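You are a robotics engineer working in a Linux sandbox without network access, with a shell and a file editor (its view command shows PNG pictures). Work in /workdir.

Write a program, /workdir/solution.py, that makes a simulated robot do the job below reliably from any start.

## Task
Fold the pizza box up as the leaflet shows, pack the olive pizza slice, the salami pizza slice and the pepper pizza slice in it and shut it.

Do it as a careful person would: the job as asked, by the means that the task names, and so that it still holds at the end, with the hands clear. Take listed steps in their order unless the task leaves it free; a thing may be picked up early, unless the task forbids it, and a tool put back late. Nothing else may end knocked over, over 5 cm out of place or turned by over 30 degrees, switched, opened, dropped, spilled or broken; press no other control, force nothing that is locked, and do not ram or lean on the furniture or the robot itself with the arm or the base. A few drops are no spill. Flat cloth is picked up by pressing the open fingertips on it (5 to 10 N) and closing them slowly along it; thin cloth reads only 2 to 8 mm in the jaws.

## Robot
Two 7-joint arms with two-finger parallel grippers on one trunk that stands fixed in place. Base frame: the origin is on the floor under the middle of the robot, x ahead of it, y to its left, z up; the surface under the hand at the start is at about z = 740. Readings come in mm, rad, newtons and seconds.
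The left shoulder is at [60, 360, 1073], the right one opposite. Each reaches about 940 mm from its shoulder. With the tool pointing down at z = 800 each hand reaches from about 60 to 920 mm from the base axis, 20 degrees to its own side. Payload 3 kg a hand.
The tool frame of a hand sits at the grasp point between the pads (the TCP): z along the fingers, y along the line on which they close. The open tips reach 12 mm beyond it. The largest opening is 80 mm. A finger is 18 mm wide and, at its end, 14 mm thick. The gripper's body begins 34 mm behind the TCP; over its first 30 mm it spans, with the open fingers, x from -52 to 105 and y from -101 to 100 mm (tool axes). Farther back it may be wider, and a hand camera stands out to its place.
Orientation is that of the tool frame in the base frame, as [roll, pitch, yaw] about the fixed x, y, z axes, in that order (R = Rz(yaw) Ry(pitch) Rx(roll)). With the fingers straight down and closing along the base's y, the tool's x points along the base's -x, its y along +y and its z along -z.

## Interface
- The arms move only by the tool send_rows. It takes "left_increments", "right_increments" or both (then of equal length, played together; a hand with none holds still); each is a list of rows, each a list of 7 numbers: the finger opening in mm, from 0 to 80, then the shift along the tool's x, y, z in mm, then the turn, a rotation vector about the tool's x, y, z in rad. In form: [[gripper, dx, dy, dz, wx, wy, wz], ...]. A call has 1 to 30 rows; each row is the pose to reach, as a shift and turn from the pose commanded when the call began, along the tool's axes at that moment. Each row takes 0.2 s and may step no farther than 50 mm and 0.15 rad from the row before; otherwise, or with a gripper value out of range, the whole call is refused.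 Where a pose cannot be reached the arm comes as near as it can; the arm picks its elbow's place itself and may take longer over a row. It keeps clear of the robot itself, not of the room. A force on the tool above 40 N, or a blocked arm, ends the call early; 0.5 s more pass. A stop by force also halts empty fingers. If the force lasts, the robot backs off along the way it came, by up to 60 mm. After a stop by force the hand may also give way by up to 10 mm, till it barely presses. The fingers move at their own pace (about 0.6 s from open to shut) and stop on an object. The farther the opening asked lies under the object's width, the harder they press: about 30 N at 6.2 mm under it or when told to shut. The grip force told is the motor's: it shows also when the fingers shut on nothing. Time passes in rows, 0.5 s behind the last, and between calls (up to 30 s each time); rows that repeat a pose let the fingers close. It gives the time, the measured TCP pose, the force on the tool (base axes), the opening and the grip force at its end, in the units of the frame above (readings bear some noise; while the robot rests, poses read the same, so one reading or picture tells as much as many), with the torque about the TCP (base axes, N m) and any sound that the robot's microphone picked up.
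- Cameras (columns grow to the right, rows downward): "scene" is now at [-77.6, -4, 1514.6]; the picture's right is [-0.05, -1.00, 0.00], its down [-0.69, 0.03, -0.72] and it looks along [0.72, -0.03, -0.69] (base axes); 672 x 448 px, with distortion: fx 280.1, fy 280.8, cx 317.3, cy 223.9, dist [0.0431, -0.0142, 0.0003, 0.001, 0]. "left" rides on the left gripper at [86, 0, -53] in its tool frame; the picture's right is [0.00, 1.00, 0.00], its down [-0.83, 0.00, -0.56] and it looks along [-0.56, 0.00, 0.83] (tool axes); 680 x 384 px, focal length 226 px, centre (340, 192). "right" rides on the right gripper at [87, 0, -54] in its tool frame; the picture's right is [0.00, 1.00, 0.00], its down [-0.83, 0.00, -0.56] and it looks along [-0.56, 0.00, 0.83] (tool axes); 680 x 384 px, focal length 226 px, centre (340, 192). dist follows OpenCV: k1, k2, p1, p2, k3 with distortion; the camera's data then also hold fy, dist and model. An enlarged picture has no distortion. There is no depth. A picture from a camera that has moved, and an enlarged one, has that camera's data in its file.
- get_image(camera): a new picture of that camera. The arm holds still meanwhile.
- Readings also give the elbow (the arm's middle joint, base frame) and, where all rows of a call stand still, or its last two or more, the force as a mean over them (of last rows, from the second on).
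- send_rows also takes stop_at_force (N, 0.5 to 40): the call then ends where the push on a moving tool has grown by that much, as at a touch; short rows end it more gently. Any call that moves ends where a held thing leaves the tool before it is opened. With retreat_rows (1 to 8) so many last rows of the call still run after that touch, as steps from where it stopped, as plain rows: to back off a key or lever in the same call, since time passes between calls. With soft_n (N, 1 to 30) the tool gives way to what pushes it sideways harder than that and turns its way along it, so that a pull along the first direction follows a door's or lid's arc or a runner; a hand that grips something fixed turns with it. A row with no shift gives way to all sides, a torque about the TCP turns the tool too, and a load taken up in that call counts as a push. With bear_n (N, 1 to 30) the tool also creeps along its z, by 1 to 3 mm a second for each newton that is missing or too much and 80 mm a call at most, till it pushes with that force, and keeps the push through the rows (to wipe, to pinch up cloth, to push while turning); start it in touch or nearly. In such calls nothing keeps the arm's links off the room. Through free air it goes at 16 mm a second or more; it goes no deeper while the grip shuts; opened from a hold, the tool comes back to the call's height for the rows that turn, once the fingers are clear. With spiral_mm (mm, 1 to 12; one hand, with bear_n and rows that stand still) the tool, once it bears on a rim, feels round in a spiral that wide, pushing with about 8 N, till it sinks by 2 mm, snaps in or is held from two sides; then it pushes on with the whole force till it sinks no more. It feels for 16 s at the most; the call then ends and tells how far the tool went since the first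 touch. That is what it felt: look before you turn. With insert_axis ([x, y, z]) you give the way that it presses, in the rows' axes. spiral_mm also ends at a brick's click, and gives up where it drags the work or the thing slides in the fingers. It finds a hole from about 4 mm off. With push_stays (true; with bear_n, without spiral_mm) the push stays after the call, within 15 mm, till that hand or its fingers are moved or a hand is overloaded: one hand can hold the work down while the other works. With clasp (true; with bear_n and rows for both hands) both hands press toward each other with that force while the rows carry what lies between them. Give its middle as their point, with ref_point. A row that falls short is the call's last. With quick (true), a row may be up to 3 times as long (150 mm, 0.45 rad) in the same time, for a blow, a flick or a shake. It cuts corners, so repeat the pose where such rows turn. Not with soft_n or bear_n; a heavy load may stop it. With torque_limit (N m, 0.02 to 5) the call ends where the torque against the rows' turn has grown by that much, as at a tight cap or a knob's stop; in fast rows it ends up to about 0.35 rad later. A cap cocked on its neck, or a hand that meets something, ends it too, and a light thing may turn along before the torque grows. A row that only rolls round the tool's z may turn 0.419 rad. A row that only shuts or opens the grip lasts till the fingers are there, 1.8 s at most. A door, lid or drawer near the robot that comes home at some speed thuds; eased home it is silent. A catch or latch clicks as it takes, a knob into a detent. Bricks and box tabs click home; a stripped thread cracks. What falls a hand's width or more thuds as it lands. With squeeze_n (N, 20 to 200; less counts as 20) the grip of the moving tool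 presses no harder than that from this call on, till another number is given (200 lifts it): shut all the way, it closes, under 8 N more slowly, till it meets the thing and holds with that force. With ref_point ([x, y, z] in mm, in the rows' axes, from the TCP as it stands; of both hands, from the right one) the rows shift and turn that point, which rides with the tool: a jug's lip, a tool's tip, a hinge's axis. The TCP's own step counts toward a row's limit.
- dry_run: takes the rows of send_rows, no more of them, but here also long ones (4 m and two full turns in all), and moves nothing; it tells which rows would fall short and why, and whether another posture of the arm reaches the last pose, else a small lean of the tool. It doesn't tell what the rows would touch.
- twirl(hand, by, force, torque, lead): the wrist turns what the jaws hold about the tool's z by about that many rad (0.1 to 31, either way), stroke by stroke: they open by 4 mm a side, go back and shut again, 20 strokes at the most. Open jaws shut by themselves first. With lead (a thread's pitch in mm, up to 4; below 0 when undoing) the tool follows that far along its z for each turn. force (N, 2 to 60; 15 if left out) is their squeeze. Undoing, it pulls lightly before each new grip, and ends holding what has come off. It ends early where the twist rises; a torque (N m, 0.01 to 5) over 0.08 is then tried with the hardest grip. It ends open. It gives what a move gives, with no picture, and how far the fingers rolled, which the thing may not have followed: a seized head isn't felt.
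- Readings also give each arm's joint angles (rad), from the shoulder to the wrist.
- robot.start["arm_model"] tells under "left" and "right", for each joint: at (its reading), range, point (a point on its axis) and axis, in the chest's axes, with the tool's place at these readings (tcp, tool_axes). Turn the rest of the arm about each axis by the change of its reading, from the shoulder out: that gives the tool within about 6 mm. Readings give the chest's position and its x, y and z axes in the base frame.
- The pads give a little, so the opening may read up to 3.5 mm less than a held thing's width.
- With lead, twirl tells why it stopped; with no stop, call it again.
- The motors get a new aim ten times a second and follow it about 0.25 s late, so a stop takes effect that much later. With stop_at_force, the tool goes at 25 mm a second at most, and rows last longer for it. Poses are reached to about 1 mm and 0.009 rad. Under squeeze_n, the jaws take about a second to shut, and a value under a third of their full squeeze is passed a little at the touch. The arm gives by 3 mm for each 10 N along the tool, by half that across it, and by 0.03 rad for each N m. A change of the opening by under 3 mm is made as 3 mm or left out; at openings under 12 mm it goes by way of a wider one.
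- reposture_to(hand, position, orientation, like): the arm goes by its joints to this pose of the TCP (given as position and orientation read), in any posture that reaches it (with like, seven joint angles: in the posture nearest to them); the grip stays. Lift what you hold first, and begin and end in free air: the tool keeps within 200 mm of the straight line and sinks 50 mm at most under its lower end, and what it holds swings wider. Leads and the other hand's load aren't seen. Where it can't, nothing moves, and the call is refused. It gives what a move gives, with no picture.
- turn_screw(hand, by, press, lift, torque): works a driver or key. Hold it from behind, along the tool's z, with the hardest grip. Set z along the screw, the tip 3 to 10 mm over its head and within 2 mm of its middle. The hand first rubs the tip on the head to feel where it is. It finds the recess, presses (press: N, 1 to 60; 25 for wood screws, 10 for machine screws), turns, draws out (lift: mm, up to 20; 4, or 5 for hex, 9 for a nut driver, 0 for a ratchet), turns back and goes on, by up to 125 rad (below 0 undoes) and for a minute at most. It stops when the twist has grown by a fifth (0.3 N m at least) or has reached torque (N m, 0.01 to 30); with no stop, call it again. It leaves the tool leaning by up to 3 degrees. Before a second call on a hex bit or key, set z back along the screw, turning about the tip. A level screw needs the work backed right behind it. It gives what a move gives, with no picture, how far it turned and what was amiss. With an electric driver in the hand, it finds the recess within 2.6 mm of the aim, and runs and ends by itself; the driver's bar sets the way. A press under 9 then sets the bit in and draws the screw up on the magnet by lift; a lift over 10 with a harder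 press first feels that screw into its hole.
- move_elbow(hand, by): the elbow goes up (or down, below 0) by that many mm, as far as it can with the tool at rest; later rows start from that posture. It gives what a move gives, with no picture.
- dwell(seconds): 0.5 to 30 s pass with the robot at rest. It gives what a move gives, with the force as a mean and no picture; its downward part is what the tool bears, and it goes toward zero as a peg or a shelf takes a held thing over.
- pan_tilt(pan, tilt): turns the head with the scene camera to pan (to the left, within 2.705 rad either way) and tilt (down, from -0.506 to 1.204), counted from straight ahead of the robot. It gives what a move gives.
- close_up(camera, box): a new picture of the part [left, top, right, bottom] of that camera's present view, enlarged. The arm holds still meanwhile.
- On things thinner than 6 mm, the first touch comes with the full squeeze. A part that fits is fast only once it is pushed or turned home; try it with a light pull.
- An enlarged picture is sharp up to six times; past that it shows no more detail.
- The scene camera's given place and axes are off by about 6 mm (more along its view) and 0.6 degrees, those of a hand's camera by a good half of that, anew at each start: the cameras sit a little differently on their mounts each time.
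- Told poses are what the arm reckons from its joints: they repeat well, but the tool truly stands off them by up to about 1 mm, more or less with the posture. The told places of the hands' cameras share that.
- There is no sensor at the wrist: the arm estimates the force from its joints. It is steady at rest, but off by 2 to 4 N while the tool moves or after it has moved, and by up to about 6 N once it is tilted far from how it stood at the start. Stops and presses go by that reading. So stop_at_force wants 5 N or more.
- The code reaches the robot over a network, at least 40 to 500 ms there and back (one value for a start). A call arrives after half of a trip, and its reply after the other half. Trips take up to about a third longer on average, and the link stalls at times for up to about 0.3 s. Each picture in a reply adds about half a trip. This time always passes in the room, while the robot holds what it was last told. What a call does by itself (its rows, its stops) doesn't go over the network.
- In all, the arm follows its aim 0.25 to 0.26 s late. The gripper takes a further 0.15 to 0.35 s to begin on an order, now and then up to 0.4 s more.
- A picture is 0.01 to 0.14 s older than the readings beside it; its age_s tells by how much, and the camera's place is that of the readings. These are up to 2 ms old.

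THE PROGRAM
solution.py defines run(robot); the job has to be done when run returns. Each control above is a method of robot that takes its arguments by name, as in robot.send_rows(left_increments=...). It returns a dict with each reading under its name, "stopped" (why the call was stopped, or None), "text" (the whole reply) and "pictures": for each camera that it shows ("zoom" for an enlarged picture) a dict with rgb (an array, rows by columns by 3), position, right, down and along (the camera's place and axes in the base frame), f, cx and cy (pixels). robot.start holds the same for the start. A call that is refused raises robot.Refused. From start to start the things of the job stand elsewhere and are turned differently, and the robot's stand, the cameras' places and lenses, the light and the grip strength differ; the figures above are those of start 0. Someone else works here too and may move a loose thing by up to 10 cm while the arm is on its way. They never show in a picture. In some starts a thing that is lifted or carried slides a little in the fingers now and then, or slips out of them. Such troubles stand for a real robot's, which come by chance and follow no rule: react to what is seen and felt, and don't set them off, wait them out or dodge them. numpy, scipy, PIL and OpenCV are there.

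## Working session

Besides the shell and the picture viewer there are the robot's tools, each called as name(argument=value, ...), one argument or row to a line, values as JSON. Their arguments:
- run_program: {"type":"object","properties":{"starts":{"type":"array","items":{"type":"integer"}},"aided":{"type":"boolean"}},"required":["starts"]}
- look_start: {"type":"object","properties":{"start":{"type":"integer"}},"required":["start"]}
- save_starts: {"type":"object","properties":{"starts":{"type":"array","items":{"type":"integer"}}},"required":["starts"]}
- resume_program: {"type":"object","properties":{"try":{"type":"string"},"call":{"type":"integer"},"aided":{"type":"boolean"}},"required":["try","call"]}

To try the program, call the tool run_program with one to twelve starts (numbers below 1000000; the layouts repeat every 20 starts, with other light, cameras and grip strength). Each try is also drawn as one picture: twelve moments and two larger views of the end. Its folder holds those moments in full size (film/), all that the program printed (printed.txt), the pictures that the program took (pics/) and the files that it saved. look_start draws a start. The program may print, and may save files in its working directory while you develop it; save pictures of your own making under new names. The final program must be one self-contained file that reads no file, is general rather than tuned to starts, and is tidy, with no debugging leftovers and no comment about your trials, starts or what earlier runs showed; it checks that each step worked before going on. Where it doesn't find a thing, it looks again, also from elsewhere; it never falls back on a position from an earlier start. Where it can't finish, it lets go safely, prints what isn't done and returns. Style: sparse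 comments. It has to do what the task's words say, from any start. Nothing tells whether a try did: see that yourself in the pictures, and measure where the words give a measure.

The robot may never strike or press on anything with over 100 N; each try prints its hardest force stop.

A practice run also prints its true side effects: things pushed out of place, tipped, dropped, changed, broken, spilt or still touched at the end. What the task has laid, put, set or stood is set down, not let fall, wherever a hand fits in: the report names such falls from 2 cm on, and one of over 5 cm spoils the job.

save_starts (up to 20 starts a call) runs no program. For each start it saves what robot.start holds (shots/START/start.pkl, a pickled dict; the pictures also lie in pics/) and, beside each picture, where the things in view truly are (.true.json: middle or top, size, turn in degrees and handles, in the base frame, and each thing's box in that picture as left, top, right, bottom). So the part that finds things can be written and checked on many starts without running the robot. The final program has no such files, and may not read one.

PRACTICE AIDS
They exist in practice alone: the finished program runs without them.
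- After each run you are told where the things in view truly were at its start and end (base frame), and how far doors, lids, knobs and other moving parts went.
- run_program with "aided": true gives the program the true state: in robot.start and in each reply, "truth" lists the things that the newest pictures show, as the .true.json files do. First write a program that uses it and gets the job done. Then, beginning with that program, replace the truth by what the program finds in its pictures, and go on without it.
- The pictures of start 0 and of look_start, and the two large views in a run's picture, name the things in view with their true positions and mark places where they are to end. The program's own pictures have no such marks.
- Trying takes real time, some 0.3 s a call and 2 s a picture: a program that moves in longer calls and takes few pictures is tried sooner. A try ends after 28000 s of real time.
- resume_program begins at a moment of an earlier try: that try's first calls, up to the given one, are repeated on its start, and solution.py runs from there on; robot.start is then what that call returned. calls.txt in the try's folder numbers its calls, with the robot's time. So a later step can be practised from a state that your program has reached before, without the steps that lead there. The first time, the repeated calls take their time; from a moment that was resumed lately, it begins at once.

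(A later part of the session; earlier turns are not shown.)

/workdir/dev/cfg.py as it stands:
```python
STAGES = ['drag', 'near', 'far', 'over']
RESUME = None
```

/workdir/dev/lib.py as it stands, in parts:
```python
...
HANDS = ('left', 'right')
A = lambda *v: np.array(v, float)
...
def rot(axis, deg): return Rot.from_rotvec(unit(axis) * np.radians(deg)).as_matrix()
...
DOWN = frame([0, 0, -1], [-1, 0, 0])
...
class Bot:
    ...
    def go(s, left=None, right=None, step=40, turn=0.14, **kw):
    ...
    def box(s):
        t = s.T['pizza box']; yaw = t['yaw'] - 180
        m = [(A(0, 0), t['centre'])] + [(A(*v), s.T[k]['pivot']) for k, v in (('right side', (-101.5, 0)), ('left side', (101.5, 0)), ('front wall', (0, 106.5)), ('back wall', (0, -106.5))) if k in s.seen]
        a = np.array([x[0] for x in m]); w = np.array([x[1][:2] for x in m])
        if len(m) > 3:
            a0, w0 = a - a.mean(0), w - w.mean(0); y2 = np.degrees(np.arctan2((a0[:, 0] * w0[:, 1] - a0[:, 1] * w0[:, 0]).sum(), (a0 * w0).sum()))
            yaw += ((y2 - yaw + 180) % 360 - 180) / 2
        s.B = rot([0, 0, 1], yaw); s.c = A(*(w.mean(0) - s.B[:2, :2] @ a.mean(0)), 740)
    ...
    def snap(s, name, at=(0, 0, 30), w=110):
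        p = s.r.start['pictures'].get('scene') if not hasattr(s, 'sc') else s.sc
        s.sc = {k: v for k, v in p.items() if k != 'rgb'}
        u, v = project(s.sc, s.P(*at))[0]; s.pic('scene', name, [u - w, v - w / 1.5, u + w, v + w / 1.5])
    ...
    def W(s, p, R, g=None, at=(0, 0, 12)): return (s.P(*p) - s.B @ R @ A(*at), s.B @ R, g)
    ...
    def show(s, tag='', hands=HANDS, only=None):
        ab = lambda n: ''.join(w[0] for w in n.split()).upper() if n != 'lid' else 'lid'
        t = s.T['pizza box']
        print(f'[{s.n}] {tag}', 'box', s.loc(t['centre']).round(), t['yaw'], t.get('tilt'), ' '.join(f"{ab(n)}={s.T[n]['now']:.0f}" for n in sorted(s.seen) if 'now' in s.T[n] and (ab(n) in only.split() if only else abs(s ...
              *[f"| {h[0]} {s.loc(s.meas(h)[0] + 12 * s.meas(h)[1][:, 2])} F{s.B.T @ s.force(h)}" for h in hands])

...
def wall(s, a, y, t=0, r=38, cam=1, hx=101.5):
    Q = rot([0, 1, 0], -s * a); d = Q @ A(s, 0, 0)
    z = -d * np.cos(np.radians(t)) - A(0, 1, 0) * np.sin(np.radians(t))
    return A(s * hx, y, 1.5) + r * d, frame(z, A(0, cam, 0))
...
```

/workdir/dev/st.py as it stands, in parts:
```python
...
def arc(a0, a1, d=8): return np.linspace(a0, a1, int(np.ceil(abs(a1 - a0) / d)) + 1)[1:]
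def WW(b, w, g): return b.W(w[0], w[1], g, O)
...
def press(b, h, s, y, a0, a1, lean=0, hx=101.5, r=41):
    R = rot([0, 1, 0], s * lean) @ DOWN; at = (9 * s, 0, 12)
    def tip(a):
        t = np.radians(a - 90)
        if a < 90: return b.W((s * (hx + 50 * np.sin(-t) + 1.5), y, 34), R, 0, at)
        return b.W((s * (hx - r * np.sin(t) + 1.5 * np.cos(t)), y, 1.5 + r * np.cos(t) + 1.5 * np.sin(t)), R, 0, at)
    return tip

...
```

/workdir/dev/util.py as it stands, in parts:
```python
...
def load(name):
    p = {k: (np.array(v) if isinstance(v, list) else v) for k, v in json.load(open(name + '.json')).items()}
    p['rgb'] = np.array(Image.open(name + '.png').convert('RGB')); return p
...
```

```bash
cd /workdir; echo ------; cat dev/lib.py; echo ------; cat dev/st.py; echo -----; cat dev/main.py; echo ----; cat dev/go.sh; cat dev/mk.sh; ls runs
```

```text
------
import json
import numpy as np
import cv2
from PIL import Image
from scipy.spatial.transform import Rotation as Rot

HANDS = ('left', 'right')
A = lambda *v: np.array(v, float)
def unit(v): v = np.asarray(v, float); return v / np.linalg.norm(v)
def rot(axis, deg): return Rot.from_rotvec(unit(axis) * np.radians(deg)).as_matrix()
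def frame(z, x):
    z = unit(z); x = np.asarray(x, float); x = unit(x - z * (x @ z))
    return np.column_stack([x, np.cross(z, x), z])
DOWN = frame([0, 0, -1], [-1, 0, 0])
np.set_printoptions(precision=1, suppress=True, linewidth=200)

class Bot:
    def __init__(s, robot):
        s.r = robot; s.last = robot.start; s.cmd = {}; s.grip = {}; s.T = {}; s.n = 0
        s.note(robot.start)
        for h in HANDS:
            s.cmd[h] = s.meas(h); s.grip[h] = float(np.clip(s.last[h + '_finger_gap'], 0, 80))
            if s.grip[h] < 1.5: s.grip[h] = 0
    def note(s, r):
        if 'left_position' in r: s.last = r
        tr = r.get('truth') or []
        for t in tr: s.T[t['name'].replace('pizza box ', '')] = t
        s.seen = [t['name'].replace('pizza box ', '') for t in tr]
        for line in r.get('text', '').split('\n'):
            if any(w in line.lower() for w in ('sound', 'click', 'thud', 'hear', 'short', 'crack')): print('   !', line[:200])
        return r
    def meas(s, h):
        return np.array(s.last[h + '_position'], float), Rot.from_euler('xyz', s.last[h + '_orientation']).as_matrix()
    def force(s, h): return np.array(s.last[h + '_ft_force'])
    def dense(s, paths, step, turn):
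        n = max(len(p) for p in paths.values())
        cur = {h: (*s.cmd[h], s.grip[h]) for h in paths}; out = {h: [] for h in paths}
        for i in range(n):
            nxt = {}
            for h, p in paths.items():
                w = p[i] if i < len(p) and p[i] is not None else cur[h]
                nxt[h] = (cur[h][0] if w[0] is None else np.asarray(w[0], float), cur[h][1] if len(w) < 2 or w[1] is None else w[1], cur[h][2] if len(w) < 3 or w[2] is None else w[2])
            rv = {h: Rot.from_matrix(cur[h][1].T @ nxt[h][1]).as_rotvec() for h in paths}
            k = max(1, *[int(np.ceil(max(np.linalg.norm(nxt[h][0] - cur[h][0]) / step, np.linalg.norm(rv[h]) / turn) - 1e-6)) for h in paths])
            for j in range(1, k + 1):
                for h in paths:
                    out[h].append((cur[h][0] + (nxt[h][0] - cur[h][0]) * j / k, cur[h][1] @ Rot.from_rotvec(rv[h] * j / k).as_matrix(), nxt[h][2]))
            cur = nxt
        return out
    def rows(s, h, poses):
        p0, R0 = s.cmd[h]
        return [[float(g), *map(float, R0.T @ (p - p0)), *map(float, Rot.from_matrix(R0.T @ R).as_rotvec())] for p, R, g in poses]
    def go(s, left=None, right=None, step=40, turn=0.14, **kw):
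        paths = {h: p for h, p in (('left', left), ('right', right)) if p}
        d = s.dense(paths, step, turn); n = len(next(iter(d.values())))
        for i in range(0, n, 30):
            r = s.note(s.r.send_rows(**{h + '_increments': s.rows(h, d[h][i:i + 30]) for h in d}, **kw)); s.n += 1
            for h in d:
                w = d[h][min(i + 29, n - 1)]; s.cmd[h] = w[:2]; s.grip[h] = w[2]
            if r['stopped']:
                print('   stopped:', r['stopped'])
                for h in d: s.cmd[h] = s.meas(h)
                return r
            for h in d:
                if h + ' hand out of reach' in r['text'] and np.linalg.norm(s.meas(h)[0] - s.cmd[h][0]) > 3: s.cmd[h] = s.meas(h)
        return r
    def one(s, h, path, **kw): return s.go(**{h: path}, **kw)
    def pic(s, cam, name=None, box=None):
        r = s.note(s.r.close_up(camera=cam, box=[int(b) for b in box]) if box is not None else s.r.get_image(camera=cam)); s.n += 1
        p = r['pictures']['zoom' if box is not None else cam]
        if name:
            Image.fromarray(p['rgb']).save(name + '.png')
            json.dump({k: (v.tolist() if hasattr(v, 'tolist') else v) for k, v in p.items() if k != 'rgb'}, open(name + '.json', 'w'))
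        return p
    def box(s):
        t = s.T['pizza box']; yaw = t['yaw'] - 180
        m = [(A(0, 0), t['centre'])] + [(A(*v), s.T[k]['pivot']) for k, v in (('right side', (-101.5, 0)), ('left side', (101.5, 0)), ('front wall', (0, 106.5)), ('back wall', (0, -106.5))) if k in s.seen]
        a = np.array([x[0] for x in m]); w = np.array([x[1][:2] for x in m])
        if len(m) > 3:
            a0, w0 = a - a.mean(0), w - w.mean(0); y2 = np.degrees(np.arctan2((a0[:, 0] * w0[:, 1] - a0[:, 1] * w0[:, 0]).sum(), (a0 * w0).sum()))
            yaw += ((y2 - yaw + 180) % 360 - 180) / 2
        s.B = rot([0, 0, 1], yaw); s.c = A(*(w.mean(0) - s.B[:2, :2] @ a.mean(0)), 740)
    def ck(s, name):
        import pickle
        pickle.dump({k: v for k, v in s.__dict__.items() if k not in ('r', 'last')}, open(f'ck_{name}.pkl', 'wb')); print(f'== checkpoint {name} after call {s.n}')
    def restore(s, path):
        import pickle
        T, seen = s.T, s.seen; s.__dict__.update(pickle.load(open(path, 'rb'))); s.T.update(T)
    def snap(s, name, at=(0, 0, 30), w=110):
        p = s.r.start['pictures'].get('scene') if not hasattr(s, 'sc') else s.sc
        s.sc = {k: v for k, v in p.items() if k != 'rgb'}
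        u, v = project(s.sc, s.P(*at))[0]; s.pic('scene', name, [u - w, v - w / 1.5, u + w, v + w / 1.5])
    def P(s, x, y, z): return s.c + s.B @ A(x, y, z)
    def D(s, x, y, z): return s.B @ A(x, y, z)
    def W(s, p, R, g=None, at=(0, 0, 12)): return (s.P(*p) - s.B @ R @ A(*at), s.B @ R, g)
    def loc(s, p): return s.B.T @ (np.asarray(p) - s.c)
    def show(s, tag='', hands=HANDS, only=None):
        ab = lambda n: ''.join(w[0] for w in n.split()).upper() if n != 'lid' else 'lid'
        t = s.T['pizza box']
        print(f'[{s.n}] {tag}', 'box', s.loc(t['centre']).round(), t['yaw'], t.get('tilt'), ' '.join(f"{ab(n)}={s.T[n]['now']:.0f}" for n in sorted(s.seen) if 'now' in s.T[n] and (ab(n) in only.split() if only else abs(s.T[n]['now']) >= 1)),
              *[f"| {h[0]} {s.loc(s.meas(h)[0] + 12 * s.meas(h)[1][:, 2])} F{s.B.T @ s.force(h)}" for h in hands])

def project(p, P):
    d = np.atleast_2d(P) - p['position']
    x, y, z = d @ p['right'], d @ p['down'], d @ p['along']
    x, y = x / z, y / z
    if 'dist' in p:
        k1, k2, p1, p2, k3 = p['dist']; r2 = x * x + y * y; k = 1 + k1 * r2 + k2 * r2 ** 2 + k3 * r2 ** 3
        x, y = x * k + 2 * p1 * x * y + p2 * (r2 + 2 * x * x), y * k + p1 * (r2 + 2 * y * y) + 2 * p2 * x * y
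    return np.column_stack([p['cx'] + p['f'] * x, p['cy'] + p.get('fy', p['f']) * y])

def wall(s, a, y, t=0, r=38, cam=1, hx=101.5):
    Q = rot([0, 1, 0], -s * a); d = Q @ A(s, 0, 0)
    z = -d * np.cos(np.radians(t)) - A(0, 1, 0) * np.sin(np.radians(t))
    return A(s * hx, y, 1.5) + r * d, frame(z, A(0, cam, 0))
def probe(b, tag, **paths):
    d = b.dense(paths, 1e9, 1.0)
    try: t = b.r.dry_run(**{h + '_increments': b.rows(h, d[h]) for h in d})['text']
    except Exception as e: t = repr(e)
    t = ' '.join(l for l in t.split('\n') if not l.split(':')[0].endswith(('time_s', 'position', 'orientation', 'force', 'torque', 'gap', 'angles', 'elbow', 'axes', 'tilt')))
    print(tag, '>', t[:230])
------

O = (0, 0, 0)
EDGE = 503
def arc(a0, a1, d=8): return np.linspace(a0, a1, int(np.ceil(abs(a1 - a0) / d)) + 1)[1:]
def WW(b, w, g): return b.W(w[0], w[1], g, O)
def up(b, h, dz, g=None): return (b.cmd[h][0] + A(0, 0, dz), None, g)
def back(b, h, d, g=None): return (b.cmd[h][0] - d * b.cmd[h][1][:, 2], None, g)

def drag(b):
    b.box(); b.snap('a0')
    R = rot([0, 1, 0], -30) @ DOWN; at = (9, 0, 12)
    b.go(right=[b.W((0, -85, 150), R, 80, at), b.W((0, -85, 14), R, 80, at)])
    b.go(right=[b.W((0, -85, 0), R, 80, at)] * 2, step=5); b.show('press', ['right'])
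    b.c = A(EDGE + 108, -160, 740); b.B = np.eye(3)
    b.go(right=[b.W((0, -85, 0), R, 80, at)] * 3, step=12, turn=.03); b.show('dragged', ['right'])
    b.go(right=[up(b, 'right', 150)])
    b.snap('a1'); b.box()

def near(b):
    w = lambda a, g, r=38: WW(b, wall(-1, a, 60, r=r), g)
    b.go(left=[w(90, 70, 200), w(60, 70, 120), w(30, 70, 80)], right=[WW(b, wall(1, 90, -150, r=330, cam=-1), 80)])
    b.go(left=[w(30, 70), w(30, 70), w(30, 0), w(30, 0)], step=10); b.snap('b0'); b.show('pinched', ['left']); print(b.last['left_finger_gap'])
    b.go(left=[w(a, 0) for a in arc(30, 118, 6)]); b.show('118', ['left'])
    def lifted(a):
        p, R = wall(-1, a, 60); return b.W(p + A(0, 0, 25 * np.clip((85 - a) / 25, 0, 1)), R, 0, O)
    b.go(left=[lifted(a) for a in arc(118, 15, 6)]); b.snap('b1', (0, 0, 100)); b.show('tilted', ['left'])

def far(b):
    beta = b.T['pizza box']['tilt']; h = A(-101.5, 0, 26.5)
    def hand(beta, gam, g, r=38, h=h):
        p, R = wall(1, 90 - gam, -70, r=r, cam=-1)
        return b.W(h + rot([0, 1, 0], -beta) @ A(203, 0, 0) + p - A(101.5, 0, 1.5), R, g, O)
    edge = h + rot([0, 1, 0], -beta) @ A(253, 0, 0); gam = 20
    R = wall(1, 90 - gam, 0, cam=-1)[1]; p = edge + A(0, -70, 0)
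    b.go(right=[b.W(p, R, 80, (0, 0, 50)), b.W(p, R, 80, (0, 0, -10))] , step=20)
    b.go(right=[(None, None, 0)] * 2); b.snap('c0', (0, 0, 100)); b.show('far pinched'); print(b.last['right_finger_gap'])
    b.go(left=[(None, None, 70), back(b, 'left', 35, 70)]); b.show('released', ['right'])
    b.go(left=[WW(b, wall(-1, 30, 60, r=120), 60), WW(b, wall(-1, 70, 60, r=140), 60)])
    p0 = b.loc(b.cmd['right'][0]) + 38 * R[:, 2] - A(-101.5, -70, 1.5)
    r0, b0 = np.linalg.norm(p0), np.degrees(np.arctan2(p0[2], p0[0]))
    path = []
    for k in np.linspace(0, 1, 16)[1:]:
        hp = A(-101.5, -70, 1.5) + rot([0, 1, 0], -b0 * (1 - k)) @ A(r0 + (203 + 20 - r0) * min(1, 3 * k), 0, 0) + A(0, 0, 3 * k)
        Rk = wall(1, 90 - gam * (1 - k), 0, cam=-1)[1]
        path.append(b.W(hp, Rk, 0, (0, 0, 38)))
    b.go(right=path); b.snap('c1'); b.show('laid', ['right'])
    b.c = b.P(20, 0, 0)

def press(b, h, s, y, a0, a1, lean=0, hx=101.5, r=41):
    R = rot([0, 1, 0], s * lean) @ DOWN; at = (9 * s, 0, 12)
    def tip(a):
        t = np.radians(a - 90)
        if a < 90: return b.W((s * (hx + 50 * np.sin(-t) + 1.5), y, 34), R, 0, at)
        return b.W((s * (hx - r * np.sin(t) + 1.5 * np.cos(t)), y, 1.5 + r * np.cos(t) + 1.5 * np.sin(t)), R, 0, at)
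    return tip

def over(b):
    b.go(left=[WW(b, wall(-1, 75, 60, r=90), 60)])
    b.go(left=[WW(b, wall(-1, 75, 60), 60), (None, None, 0)], step=10)
    b.go(right=[(None, None, 70), back(b, 'right', 45, 70)], step=20); b.snap('d0'); b.show('far free')
    tip = press(b, 'right', 1, -60, 0, 0)
    p = tip(25)
    b.go(right=[(p[0] + A(0, 0, 45), p[1], 0), p], step=25)
    cur = 25
    for a in (135, 150, 160, 170, 180):
        b.go(right=[tip(k) for k in arc(cur, a)] + [tip(a)], step=8); b.show(f'press {a}')
        b.go(right=[tip(k) for k in arc(a, 55)], step=10); b.show('   free', []); cur = 55
        if b.T['left side']['now'] > 88: break
    b.snap('d1')
-----

def run(robot):
    b = Bot(robot); todo = STAGES
    if RESUME:
        b.restore(f'/workdir/runs/{RESUME[0]}/ck_{RESUME[1]}.pkl')
    for f in todo:
        globals()[f](b); b.ck(f)
----
#!/bin/bash
# usage: go.sh "stage1 stage2" [rundir checkpoint]
cd /workdir
python3 - "$@" > dev/cfg.py <<'P'
import sys
print('STAGES =', sys.argv[1].split()); print('RESUME =', tuple(sys.argv[2:4]) or None)
P
dev/mk.sh dev/st.py dev/cfg.py dev/main.py
#!/bin/bash
cat /workdir/dev/lib.py "$@" > /workdir/solution.py; python3 -m py_compile /workdir/solution.py
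002_start9
003_start15
004_start15
005_start15
006_start15
007_start15
008_start15
009_start15
010_start15
011_start15
012_start15
```

View /workdir/start0/pics/000_scene.png

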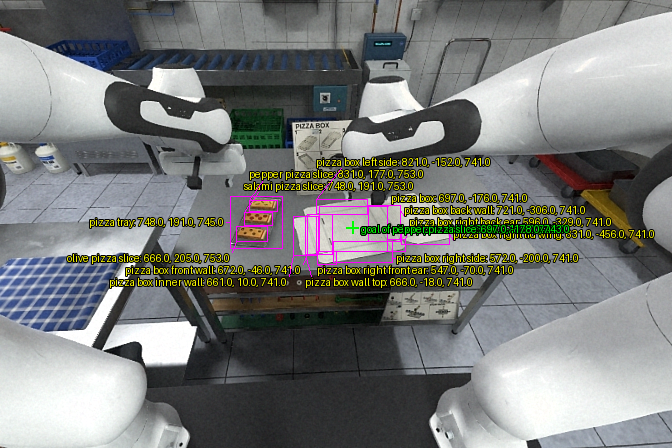

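```bash
cd /workdir; ls runs/012_start15 runs/012_start15/*/ | head -80; cat runs/012_start15/printed.txt; ls; ls dev; ls runs/002_start9 runs/003_start15; python3 -c "
import json
d=json.load(open('shots/15/pics/000_scene.true.json'))
print(json.dumps(d)[:5000])"
```

```text
runs/012_start15:
a0.json
a0.png
a1.json
a1.png
b0.json
b0.png
b1.json
b1.png
c0.json
c0.png
c1.json
c1.png
calls.txt
ck_drag.pkl
ck_far.pkl
ck_near.pkl
ck_over.pkl
d0.json
d0.png
d1.json
d1.png
film
film.png
pics
printed.txt
solution.py

runs/012_start15/film/:
00_0s.png
01_8s.png
02_16s.png
03_32s.png
04_39s.png
05_44s.png
06_50s.png
07_58s.png
08_64s.png
09_80s.png
10_88s.png
11_93s.png

runs/012_start15/pics/:
000_left.json
000_left.png
000_right.json
000_right.png
000_scene.json
000_scene.png
001_zoom.json
001_zoom.png
007_zoom.json
007_zoom.png
011_zoom.json
011_zoom.png
015_zoom.json
015_zoom.png
019_zoom.json
019_zoom.png
024_zoom.json
024_zoom.png
030_zoom.json
030_zoom.png
047_zoom.json
047_zoom.png
[3] press box [0. 1. 1.] 180.0 0  | r [  7.7 -84.5   7.7] F[ 0.  -2.5  9.7]
[4] dragged box [13. 69.  2.] 180.0 0  | r [  8.3 -83.2   7.6] F[0.5 3.3 8.6]
== checkpoint drag after call 6
[9] pinched box [ 5. -1.  2.] 180.0 0 LS=1 RS=28 | l [-123.3   60.1   15.5] F[-2.1 -0.5  4.2]
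2.9
[10] 118 box [-0. -0.  1.] -180.0 0 LS=1 RS=118 | l [-87.7  59.5  29.1] F[-1.1  2.  10.7]
[12] tilted box [ 4.  2. 43.] -179.0 10 BW=-3 LS=1 RS=26 | l [-127.2   59.9   33.9] F[-2.9  0.5 -0.8]
== checkpoint near after call 12
   ! right hand out of reach, approached as far as the arm can: row 11 (row 11: the arm is stretched; short by 13.0 mm and 0.017 rad)
[15] far pinched box [ 5.  2. 40.] -179.0 9 BW=-3 LS=1 RS=24 | l [-126.9   59.9   33.4] F[-3.6  0.1  0.2] | r [151.2 -80.9 134.7] F[ 0.2 -0.4 -1.9]
0.0
[16] released box [4. 4. 2.] -179.0 0 LBE=1 RS=42 | r [151.2 -81.  134.4] F[ 0.2 -0.6 -1.6]
[19] laid box [4. 4. 2.] -179.0 0 LBE=1 RS=42 | r [121.8 -70.2  31.2] F[-0.   0.1  0.3]
== checkpoint far after call 19
[23] far free box [ 22. -13.   2.] 174.0 0 LBE=1 RS=24 | l [-108.2   60.    26.8] F[-1.9  1.5  0.4] | r [101.4 -70.7  74.8] F[-0.5  0.2 -0.1]
[25] press 135 box [ 22. -13.   2.] 174.0 0 LBE=1 RS=24 | l [-108.2   60.    26.9] F[-2.4  1.2  0.5] | r [ 82.7 -60.   31.3] F[ 0.8 -0.4  0.4]
[26]    free box [ 22. -13.   2.] 174.0 0 LBE=1 RS=24
[27] press 150 box [ 23. -13.   1.] 174.0 0 LBE=1 RS=24 | l [-108.2   59.9   27. ] F[-2.4  1.1  0.4] | r [ 75.5 -60.2  23.2] F[-0.4  0.3  1. ]
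[28]    free box [ 23. -13.   1.] 174.0 0 LBE=1 RS=24
[29] press 160 box [ 23. -13.   2.] 174.0 0 LBE=1 RS=24 | l [-108.2   60.    27. ] F[-2.2  0.9  0.6] | r [ 72.6 -60.2  17.1] F[ 0. -1.  0.]
[30]    free box [ 23. -13.   1.] 174.0 0 LBE=1 RS=24
[31] press 170 box [ 23. -13.   2.] 174.0 0 LBE=1 RS=24 | l [-108.2   60.    27. ] F[-2.4  1.1  0.7] | r [ 70.1 -60.3  10.7] F[-0.7  0.2  0.2]
[32]    free box [ 23. -13.   2.] 174.0 0 LBE=1 RS=24
[33] press 180 box [ 23. -13.   2.] 174.0 0 LBE=1 RS=24 | l [-108.2   60.    27. ] F[-2.6  1.   0.5] | r [ 68.9 -60.9   3.5] F[0.1 0.5 1.5]
[34]    free box [ 23. -13.   2.] 174.0 0 LBE=1 RS=24
== checkpoint over after call 35
__pycache__
dev
lay.py
m.png
m2.png
pics
runs
shots
solution.py
start0
cfg.py
e1.py
e2.py
e3.py
e4.py
e5.py
e6.py
e7.py
go.sh
kin.py
lib.py
main.py
mk.sh
st.py
util.py
runs/002_start9:
blank.png
blank2.png
blank3.png
calls.txt
film
film.png
leaf.png
pics
printed.txt
scene.png
solution.py

runs/003_start15:
calls.txt
film
film.png
h0.json
h0.png
h1.json
h1.png
h2.json
h2.png
h3.json
h3.png
h4.json
h4.png
h5.json
h5.png
h6.json
h6.png
pics
printed.txt
solution.py
top.json
top.png
top2.json
top2.png
z0.json
z0.png
z1.json
z1.png
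z2.json
z2.png
z3.json
z3.png
z4.json
z4.png
z5.json
z5.png
{"time_s": 0.0, "things": [{"name": "pizza box", "centre": [637.0, -25.0, 741.0], "size": [203.0, 213.0, 3.0], "yaw": 180.0, "tilt": 0, "foot_top_z": [740.0, 743.0], "box": [316, 223, 383, 274]}, {"name": "olive pizza slice", "centre": [870.0, 259.0, 753.0], "size": [104.0, 48.0, 17.0], "yaw": 64.0, "tilt": 0, "foot_top_z": [744.0, 761.0], "box": [271, 188, 298, 204]}, {"name": "pizza box inside", "top": [637.0, -26.0, 743.0], "size": [176.0, 176.0], "yaw": 180.0}, {"name": "salami pizza slice", "centre": [792.0, 292.0, 753.0], "size": [104.0, 48.0, 17.0], "yaw": 67.0, "tilt": 0, "foot_top_z": [744.0, 761.0], "box": [258, 198, 286, 216]}, {"name": "pepper pizza slice", "centre": [715.0, 324.0, 753.0], "size": [104.0, 48.0, 17.0], "yaw": 70.0, "tilt": 0, "foot_top_z": [744.0, 761.0], "box": [244, 211, 274, 229]}, {"name": "pizza box right back ear", "centre": [509.0, -156.0, 741.0], "handles": [[513.0, -178.0, 741.0]], "moves": "turns", "axis": [-1.0, 0.0, 0.0], "pivot": [509.0, -127.0, 741.0], "now": 0.0, "shut_open": [90.0, 0.0], "box": [382, 274, 401, 288]}, {"name": "pizza box back wall", "centre": [636.0, -157.0, 741.0], "moves": "turns", "axis": [-1.0, 0.0, 0.0], "pivot": [636.0, -131.0, 741.0], "now": -0.0, "shut_open": [90.0, 0.0], "box": [381, 229, 399, 276]}, {"name": "pizza box right lid wing", "centre": [519.0, -287.0, 741.0], "handles": [[504.0, -299.0, 741.0]], "moves": "turns", "axis": [0.0, 1.0, 0.0], "pivot": [539.0, -284.0, 741.0], "now": 0.0, "shut_open": [90.0, 0.0], "box": [401, 275, 464, 294]}, {"name": "pizza box right side", "centre": [509.0, -24.0, 741.0], "moves": "turns", "axis": [0.0, 1.0, 0.0], "pivot": [535.0, -24.0, 741.0], "now": -0.0, "shut_open": [90.0, 0.0], "box": [316, 267, 383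, 287]}, {"name": "pizza box lid", "centre": [636.0, -284.0, 741.0], "moves": "turns", "axis": [-1.0, 0.0, 0.0], "pivot": [636.0, -182.0, 741.0], "now": 0.0, "shut_open": [90.0, 0.0], "box": [396, 231, 466, 283]}, {"name": "pizza box left back ear", "centre": [763.0, -157.0, 741.0], "handles": [[753.0, -179.0, 741.0]], "moves": "turns", "axis": [-1.0, 0.0, 0.0], "pivot": [764.0, -128.0, 741.0], "now": 0.0, "shut_open": [90.0, 0.0], "box": [380, 220, 397, 230]}, {"name": "pizza box left lid wing", "centre": [753.0, -288.0, 741.0], "handles": [[768.0, -299.0, 741.0]], "moves": "turns", "axis": [0.0, -1.0, 0.0], "pivot": [733.0, -284.0, 741.0], "now": 0.0, "shut_open": [90.0, 0.0], "box": [398, 225, 452, 237]}, {"name": "pizza box inner wall", "centre": [637.0, 165.0, 741.0], "handles": [[637.0, 182.0, 741.0]], "moves": "turns", "axis": [1.0, 0.0, 0.0], "pivot": [637.0, 140.0, 741.0], "now": 0.0, "shut_open": [90.0, 0.0], "box": [285, 221, 308, 264]}, {"name": "pizza box lid flap", "centre": [636.0, -406.0, 741.0], "handles": [[635.0, -420.0, 741.0]], "moves": "turns", "axis": [-1.0, 0.0, 0.0], "pivot": [636.0, -385.0, 741.0], "now": 0.0, "shut_open": [90.0, 0.0], "box": [454, 238, 480, 281]}, {"name": "pizza box left side", "centre": [764.0, -25.0, 741.0], "moves": "turns", "axis": [0.0, -1.0, 0.0], "pivot": [738.0, -25.0, 741.0], "now": 0.0, "shut_open": [90.0, 0.0], "box": [325, 215, 380, 229]}, {"name": "pizza box right front ear", "centre": [510.0, 108.0, 741.0], "handles": [[514.0, 131.0, 741.0]], "moves": "turns", "axis": [1.0, 0.0, 0.0], "pivot": [509.0, 79.0, 741.0], "now": -0.0, "shut_open": [90.0, 0.0], "box": [298, 265, 317, 279]}]}
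```

View /workdir/runs/002_start9/leaf.png

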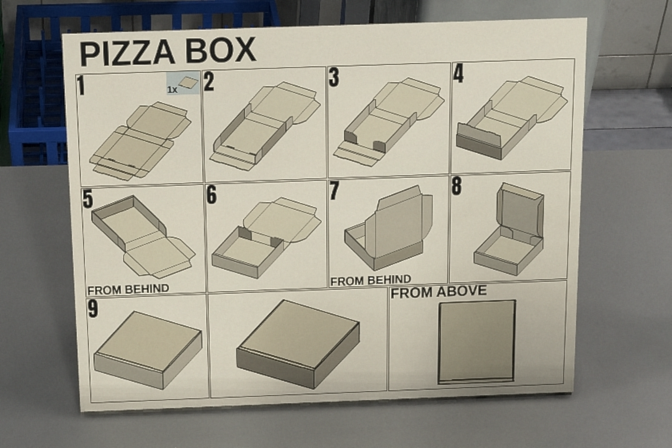

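View /workdir/runs/012_start15/film.png

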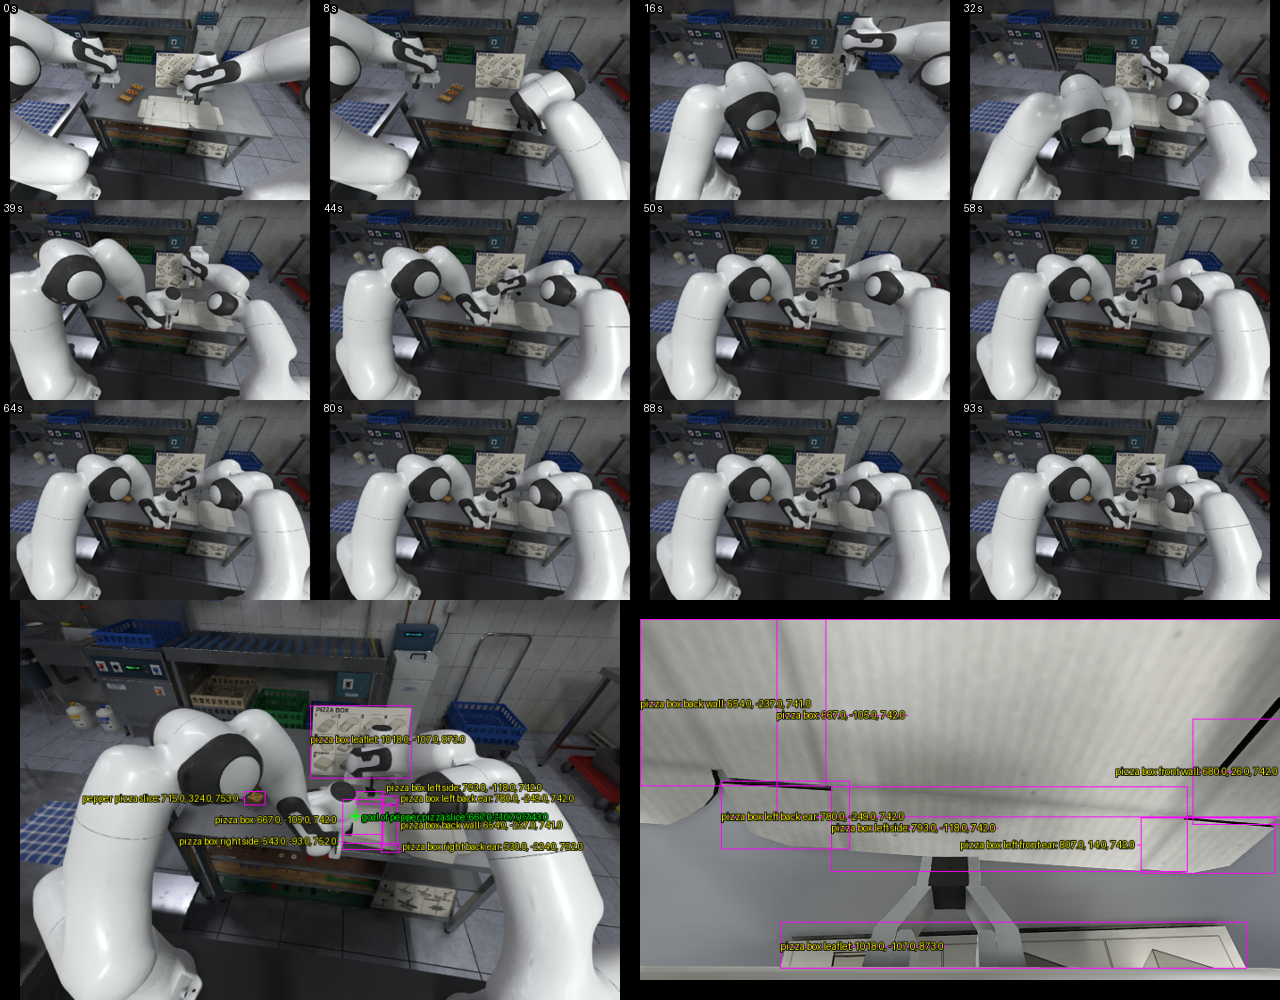

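View /workdir/runs/002_start9/blank.png

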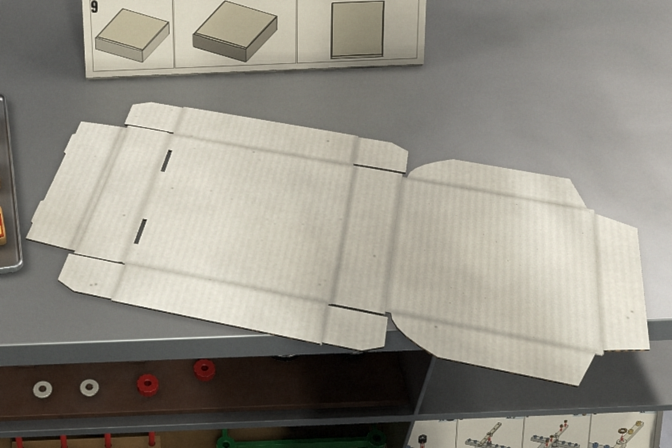

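```bash
cd /workdir; cat >> dev/st.py <<'E'

def law(b):
    w = lambda a, g, r=38: WW(b, wall(-1, a, 60, r=r), g)
    b.go(left=[w(90, 70, 200), w(60, 70, 120), w(30, 70, 80)])
    b.go(left=[w(30, 70), w(30, 70), w(30, 0), w(30, 0)], step=10); b.snap('b0')
    cur = 30
    for a in (75, 95, 120):
        b.go(left=[w(k, 0) for k in arc(cur, a, 6)] + [w(a, 0)] * 2); b.show(f'fold {a}', ['left']); print(b.last['left_wrist_torque'])
        c = .6 * a
        b.go(left=[w(k, 0) for k in arc(a, c, 6)] + [w(c, 50)] * 2); b.show('  free', ['left'])
        cur = b.T['right side']['now']
        if a < 120: b.go(left=[w(cur, 50), w(cur, 0), w(cur, 0)])
    b.go(left=[w(cur, 50, 90)], step=15)
    tip = press(b, 'left', -1, 70, 0, 0); p = tip(25)
    b.go(left=[(p[0] + A(0, 0, 60), p[1], 0)], right=[b.W((80, -70, 100), DOWN, 0), b.W((80, -70, 12), DOWN, 0)])
    b.go(left=[p], right=[b.W((80, -70, -4), DOWN, 0)], step=8); b.show('held')
    cur = 25
    for a in (135, 150, 160, 170, 180):
        b.go(left=[tip(k) for k in arc(cur, a)] + [tip(a)], step=8); b.show(f'press {a}', ['left'])
        b.go(left=[tip(k) for k in arc(a, 45)], step=10); b.show('   free', []); cur = 45
    b.r.dwell(seconds=20); b.snap('d1'); b.show('later', [])
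E
dev/go.sh "law" 012_start15 drag; head -12 runs/012_start15/calls.txt
```

```text
1 0.1 s close_up
2 2.8 s send_rows
3 4.4 s send_rows
4 8.0 s send_rows
5 10.3 s send_rows
6 10.6 s close_up
7 16.4 s send_rows
8 19.8 s send_rows
9 20.1 s close_up
10 24.1 s send_rows
11 28.4 s send_rows
12 28.8 s close_up
```

resume_program(
  try="012_start15",
  call=6,
  aided=true,
)

```text
start 15: the program ran to its end; ended at 115 s after 26 calls; force stops 0; side effects: pizza box is still touched; picture: runs/013_start15/film.png
truly, at the start (base frame, mm): pizza box middle [637.0, -25.0, 741.0], turned 180.0 degrees; olive pizza slice middle [870.0, 259.0, 753.0], turned 64.0 degrees; pizza box inside top [637.0, -26.0, 743.0], turned 180.0 degrees; salami pizza slice middle [792.0, 292.0, 753.0], turned 67.0 degrees; pepper pizza slice middle [715.0, 324.0, 753.0], turned 70.0 degrees; pizza box right back ear middle [509.0, -156.0, 741.0], turned to 0.0 degrees (shut 90.0, open 0.0); pizza box back wall middle [636.0, -157.0, 741.0], turned to -0.0 degrees (shut 90.0, open 0.0); pizza box right lid wing middle [519.0, -287.0, 741.0], turned to 0.0 degrees (shut 90.0, open 0.0); pizza box right side middle [509.0, -24.0, 741.0], turned to -0.0 degrees (shut 90.0, open 0.0); pizza box lid middle [636.0, -284.0, 741.0], turned to 0.0 degrees (shut 90.0, open 0.0); pizza box left back ear middle [763.0, -157.0, 741.0], turned to 0.0 degrees (shut 90.0, open 0.0); pizza box left lid wing middle [753.0, -288.0, 741.0], turned to 0.0 degrees (shut 90.0, open 0.0); pizza box inner wall middle [637.0, 165.0, 741.0], turned to 0.0 degrees (shut 90.0, open 0.0); pizza box lid flap middle [636.0, -406.0, 741.0], turned to 0.0 degrees (shut 90.0, open 0.0); pizza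 box left side middle [764.0, -25.0, 741.0], turned to 0.0 degrees (shut 90.0, open 0.0); pizza box right front ear middle [510.0, 108.0, 741.0], turned to -0.0 degrees (shut 90.0, open 0.0)
truly, at the end (base frame, mm): pizza box middle [645.0, -80.0, 741.0], turned 171.0 degrees; olive pizza slice middle [870.0, 259.0, 753.0], turned 64.0 degrees; pizza box inside top [645.0, -82.0, 743.0], turned 171.0 degrees; salami pizza slice middle [792.0, 292.0, 753.0], turned 67.0 degrees; pepper pizza slice middle [715.0, 324.0, 753.0], turned 70.0 degrees; pizza box right side middle [540.0, -63.0, 767.0], turned to 77.6 degrees (shut 90.0, open 0.0); pizza box left back ear middle [750.0, -230.0, 742.0], turned to -0.0 degrees (shut 90.0, open 0.0); pizza box left side middle [771.0, -100.0, 742.0], turned to 1.1 degrees (shut 90.0, open 0.0); pizza box back wall middle [624.0, -211.0, 741.0], turned to 0.0 degrees (shut 90.0, open 0.0); pizza box right front ear middle [561.0, 68.0, 766.0], turned to -0.8 degrees (shut 90.0, open 0.0); pizza box right back ear middle [518.0, -193.0, 766.0], turned to -0.8 degrees (shut 90.0, open 0.0); pizza box left lid wing middle [719.0, -358.0, 742.0], turned to 0.1 degrees (shut 90.0, open 0.0); pizza box lid middle [604.0, -336.0, 742.0], turned to -0.0 degrees (shut 90.0, open 0.0); pizza box front wall middle [667.0, 51.0, 742.0], turned to -0.0 degrees (shut 90.0, open 0.0); pizza box left front ear middle [792.0, 30.0, 742.0], turned to 0.3 degrees (shut 90.0, open 0.0); pizza box wall top middle [671.0, 79.0, 742.0], turned to 0.0 degrees (shut 90.0, open 0.0)
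truly, parts that move: pizza box right back ear turns from 90 (shut) to 0 (open) degrees: 0 at the start, -11.3 to 0 on the way, -0.8 at the end; pizza box back wall turns from 90 (shut) to 0 (open) degrees: -0 at the start, -0 to -0 on the way, 0 at the end; pizza box right lid wing turns from 90 (shut) to 0 (open) degrees: 0 at the start, 0 to 0.1 on the way, 0.1 at the end; pizza box right side turns from 90 (shut) to 0 (open) degrees: -0 at the start, -0 to 140.7 on the way, 77.6 at the end; pizza box lid turns from 90 (shut) to 0 (open) degrees: 0 at the start, 0 to 0 on the way, -0 at the end; pizza box left back ear turns from 90 (shut) to 0 (open) degrees: 0 at the start, 0 to 0 on the way, -0 at the end; pizza box left lid wing turns from 90 (shut) to 0 (open) degrees: 0 at the start, 0 to 0.1 on the way, 0.1 at the end; pizza box inner wall turns from 90 (shut) to 0 (open) degrees: 0 at the start, 0 to 0 on the way, 0 at the end
[10] fold 75 box [ 9. -1.  1.] 179.0 0 RS=70 | l [-105.2   59.    34.3] F[-2.   1.1 10.1]
[0.09, -1.1, -0.42]
[11]   free box [ 8. -1.  2.] 179.0 0 RS=34 | l [-120.2   60.3   19.7] F[-2.  -0.7  1.8]
[13] fold 95 box [ 5. -0.  2.] -180.0 0 RS=92 | l [-95.7  59.2  35.3] F[-1.2  1.4 15.4]
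[0.12, -0.73, -0.08]
[14]   free box [ 6. -0.  2.] -180.0 0 RS=46 | l [-116.1   60.2   23.7] F[-1.4 -0.4  1.5]
[16] fold 120 box [-0.  1.  1.] -180.0 0 LS=1 RS=120 | l [-86.9  60.3  27.5] F[-2.6  2.  10.1]
[-0.16, -0.56, -0.03]
[17]   free box [3. 1. 2.] -179.0 0 RS=61 | l [-109.6   59.6   26.2] F[-2.5  0.3  0.2]
[20] held box [4. 1. 1.] -179.0 0 LS=1 RS=61 | l [-158.3   69.8   33.9] F[-2.5 -1.   1.5] | r [ 81.  -69.4   3.3] F[-5.1 -2.7 14.1]
[21] press 135 box [14.  7.  1.] 175.0 0 LS=1 RS=109 | l [-83.5  70.   32.1] F[-6.6 -0.1  3.5]
[22]    free box [14.  8.  1.] 175.0 0 LS=1 RS=61
[23] press 150 box [14.  8.  1.] 175.0 0 LS=1 RS=125 | l [-77.4  69.9  24.5] F[-7.6  0.6  5.1]
[24]    free box [15.  8.  1.] 175.0 0 LS=1 RS=66
[25] press 160 box [19. 10.  1.] 172.0 0 LS=1 RS=128 | l [-74.5  69.4  17.9] F[-6.4  1.1  7.8]
[26]    free box [20. 11.  1.] 172.0 0 LS=1 RS=69
[27] press 170 box [20. 11.  1.] 172.0 0 LS=1 RBE=-2 RFE=-2 RS=136 | l [-71.8  69.1  15. ] F[-9.4  2.4 14.4]
[28]    free box [21. 11.  1.] 171.0 0 LS=1 RBE=-1 RFE=-1 RS=73
[29] press 180 box [21. 11.  1.] 171.0 0 LS=1 RBE=-11 RFE=-11 RS=141 | l [-68.3  68.5  14.7] F[-9.1  6.1 25.4]
[30]    free box [22. 12.  1.] 171.0 0 LS=1 RS=78
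[31] later box [21. 12.  1.] 171.0 0 LS=1 RS=78
== checkpoint law after call 31
```

```bash
cd /workdir; python3 - <<'E'
s=open('dev/lib.py').read()
s=s.replace("""T, seen = s.T, s.seen; s.__dict__.update(pickle.load(open(path, 'rb'))); s.T.update(T)""",
"""T, cmd, grip = s.T, s.cmd, s.grip; s.__dict__.update(pickle.load(open(path, 'rb'))); s.T.update(T)
        for h in HANDS:
            if np.linalg.norm(cmd[h][0] - s.cmd[h][0]) > 8: s.cmd[h] = cmd[h]; s.grip[h] = grip[h]""")
open('dev/lib.py','w').write(s)
E
cat >> dev/st.py <<'E'

def law2(b):
    w = lambda a, g, r=38: WW(b, wall(-1, a, 60, r=r), g)
    b.go(left=[w(65, 50, 90)], step=15); b.snap('d0'); b.box()
    tip = press(b, 'left', -1, 0, 0, 0, lean=15); p = tip(45)
    R = rot([0, 1, 0], 25) @ DOWN; at = (-9, 0, 12)
    b.go(left=[(p[0] + A(0, 0, 60), p[1], 0)], right=[b.W((90, 0, 100), R, 80, at), b.W((90, 0, 12), R, 80, at)])
    b.go(left=[p], right=[b.W((90, 0, -4), R, 80, at)], step=8); b.show('held')
    cur = 45
    for a in (135, 145, 155, 165, 175):
        b.go(left=[tip(k) for k in arc(cur, a)] + [tip(a)], step=8); b.show(f'press {a}', ['left'])
        b.go(left=[tip(k) for k in arc(a, 65)], step=10); b.show('   free', []); cur = 65
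    b.snap('d1'); b.show('later', [])
E
dev/go.sh "law2" 012_start15 drag; sed -n 15,22p runs/013_start15/calls.txt
```

```text
15 37.2 s send_rows
16 40.9 s send_rows
17 44.3 s send_rows
18 46.0 s send_rows
19 50.5 s send_rows
20 52.9 s send_rows
21 56.8 s send_rows
22 60.2 s send_rows
```

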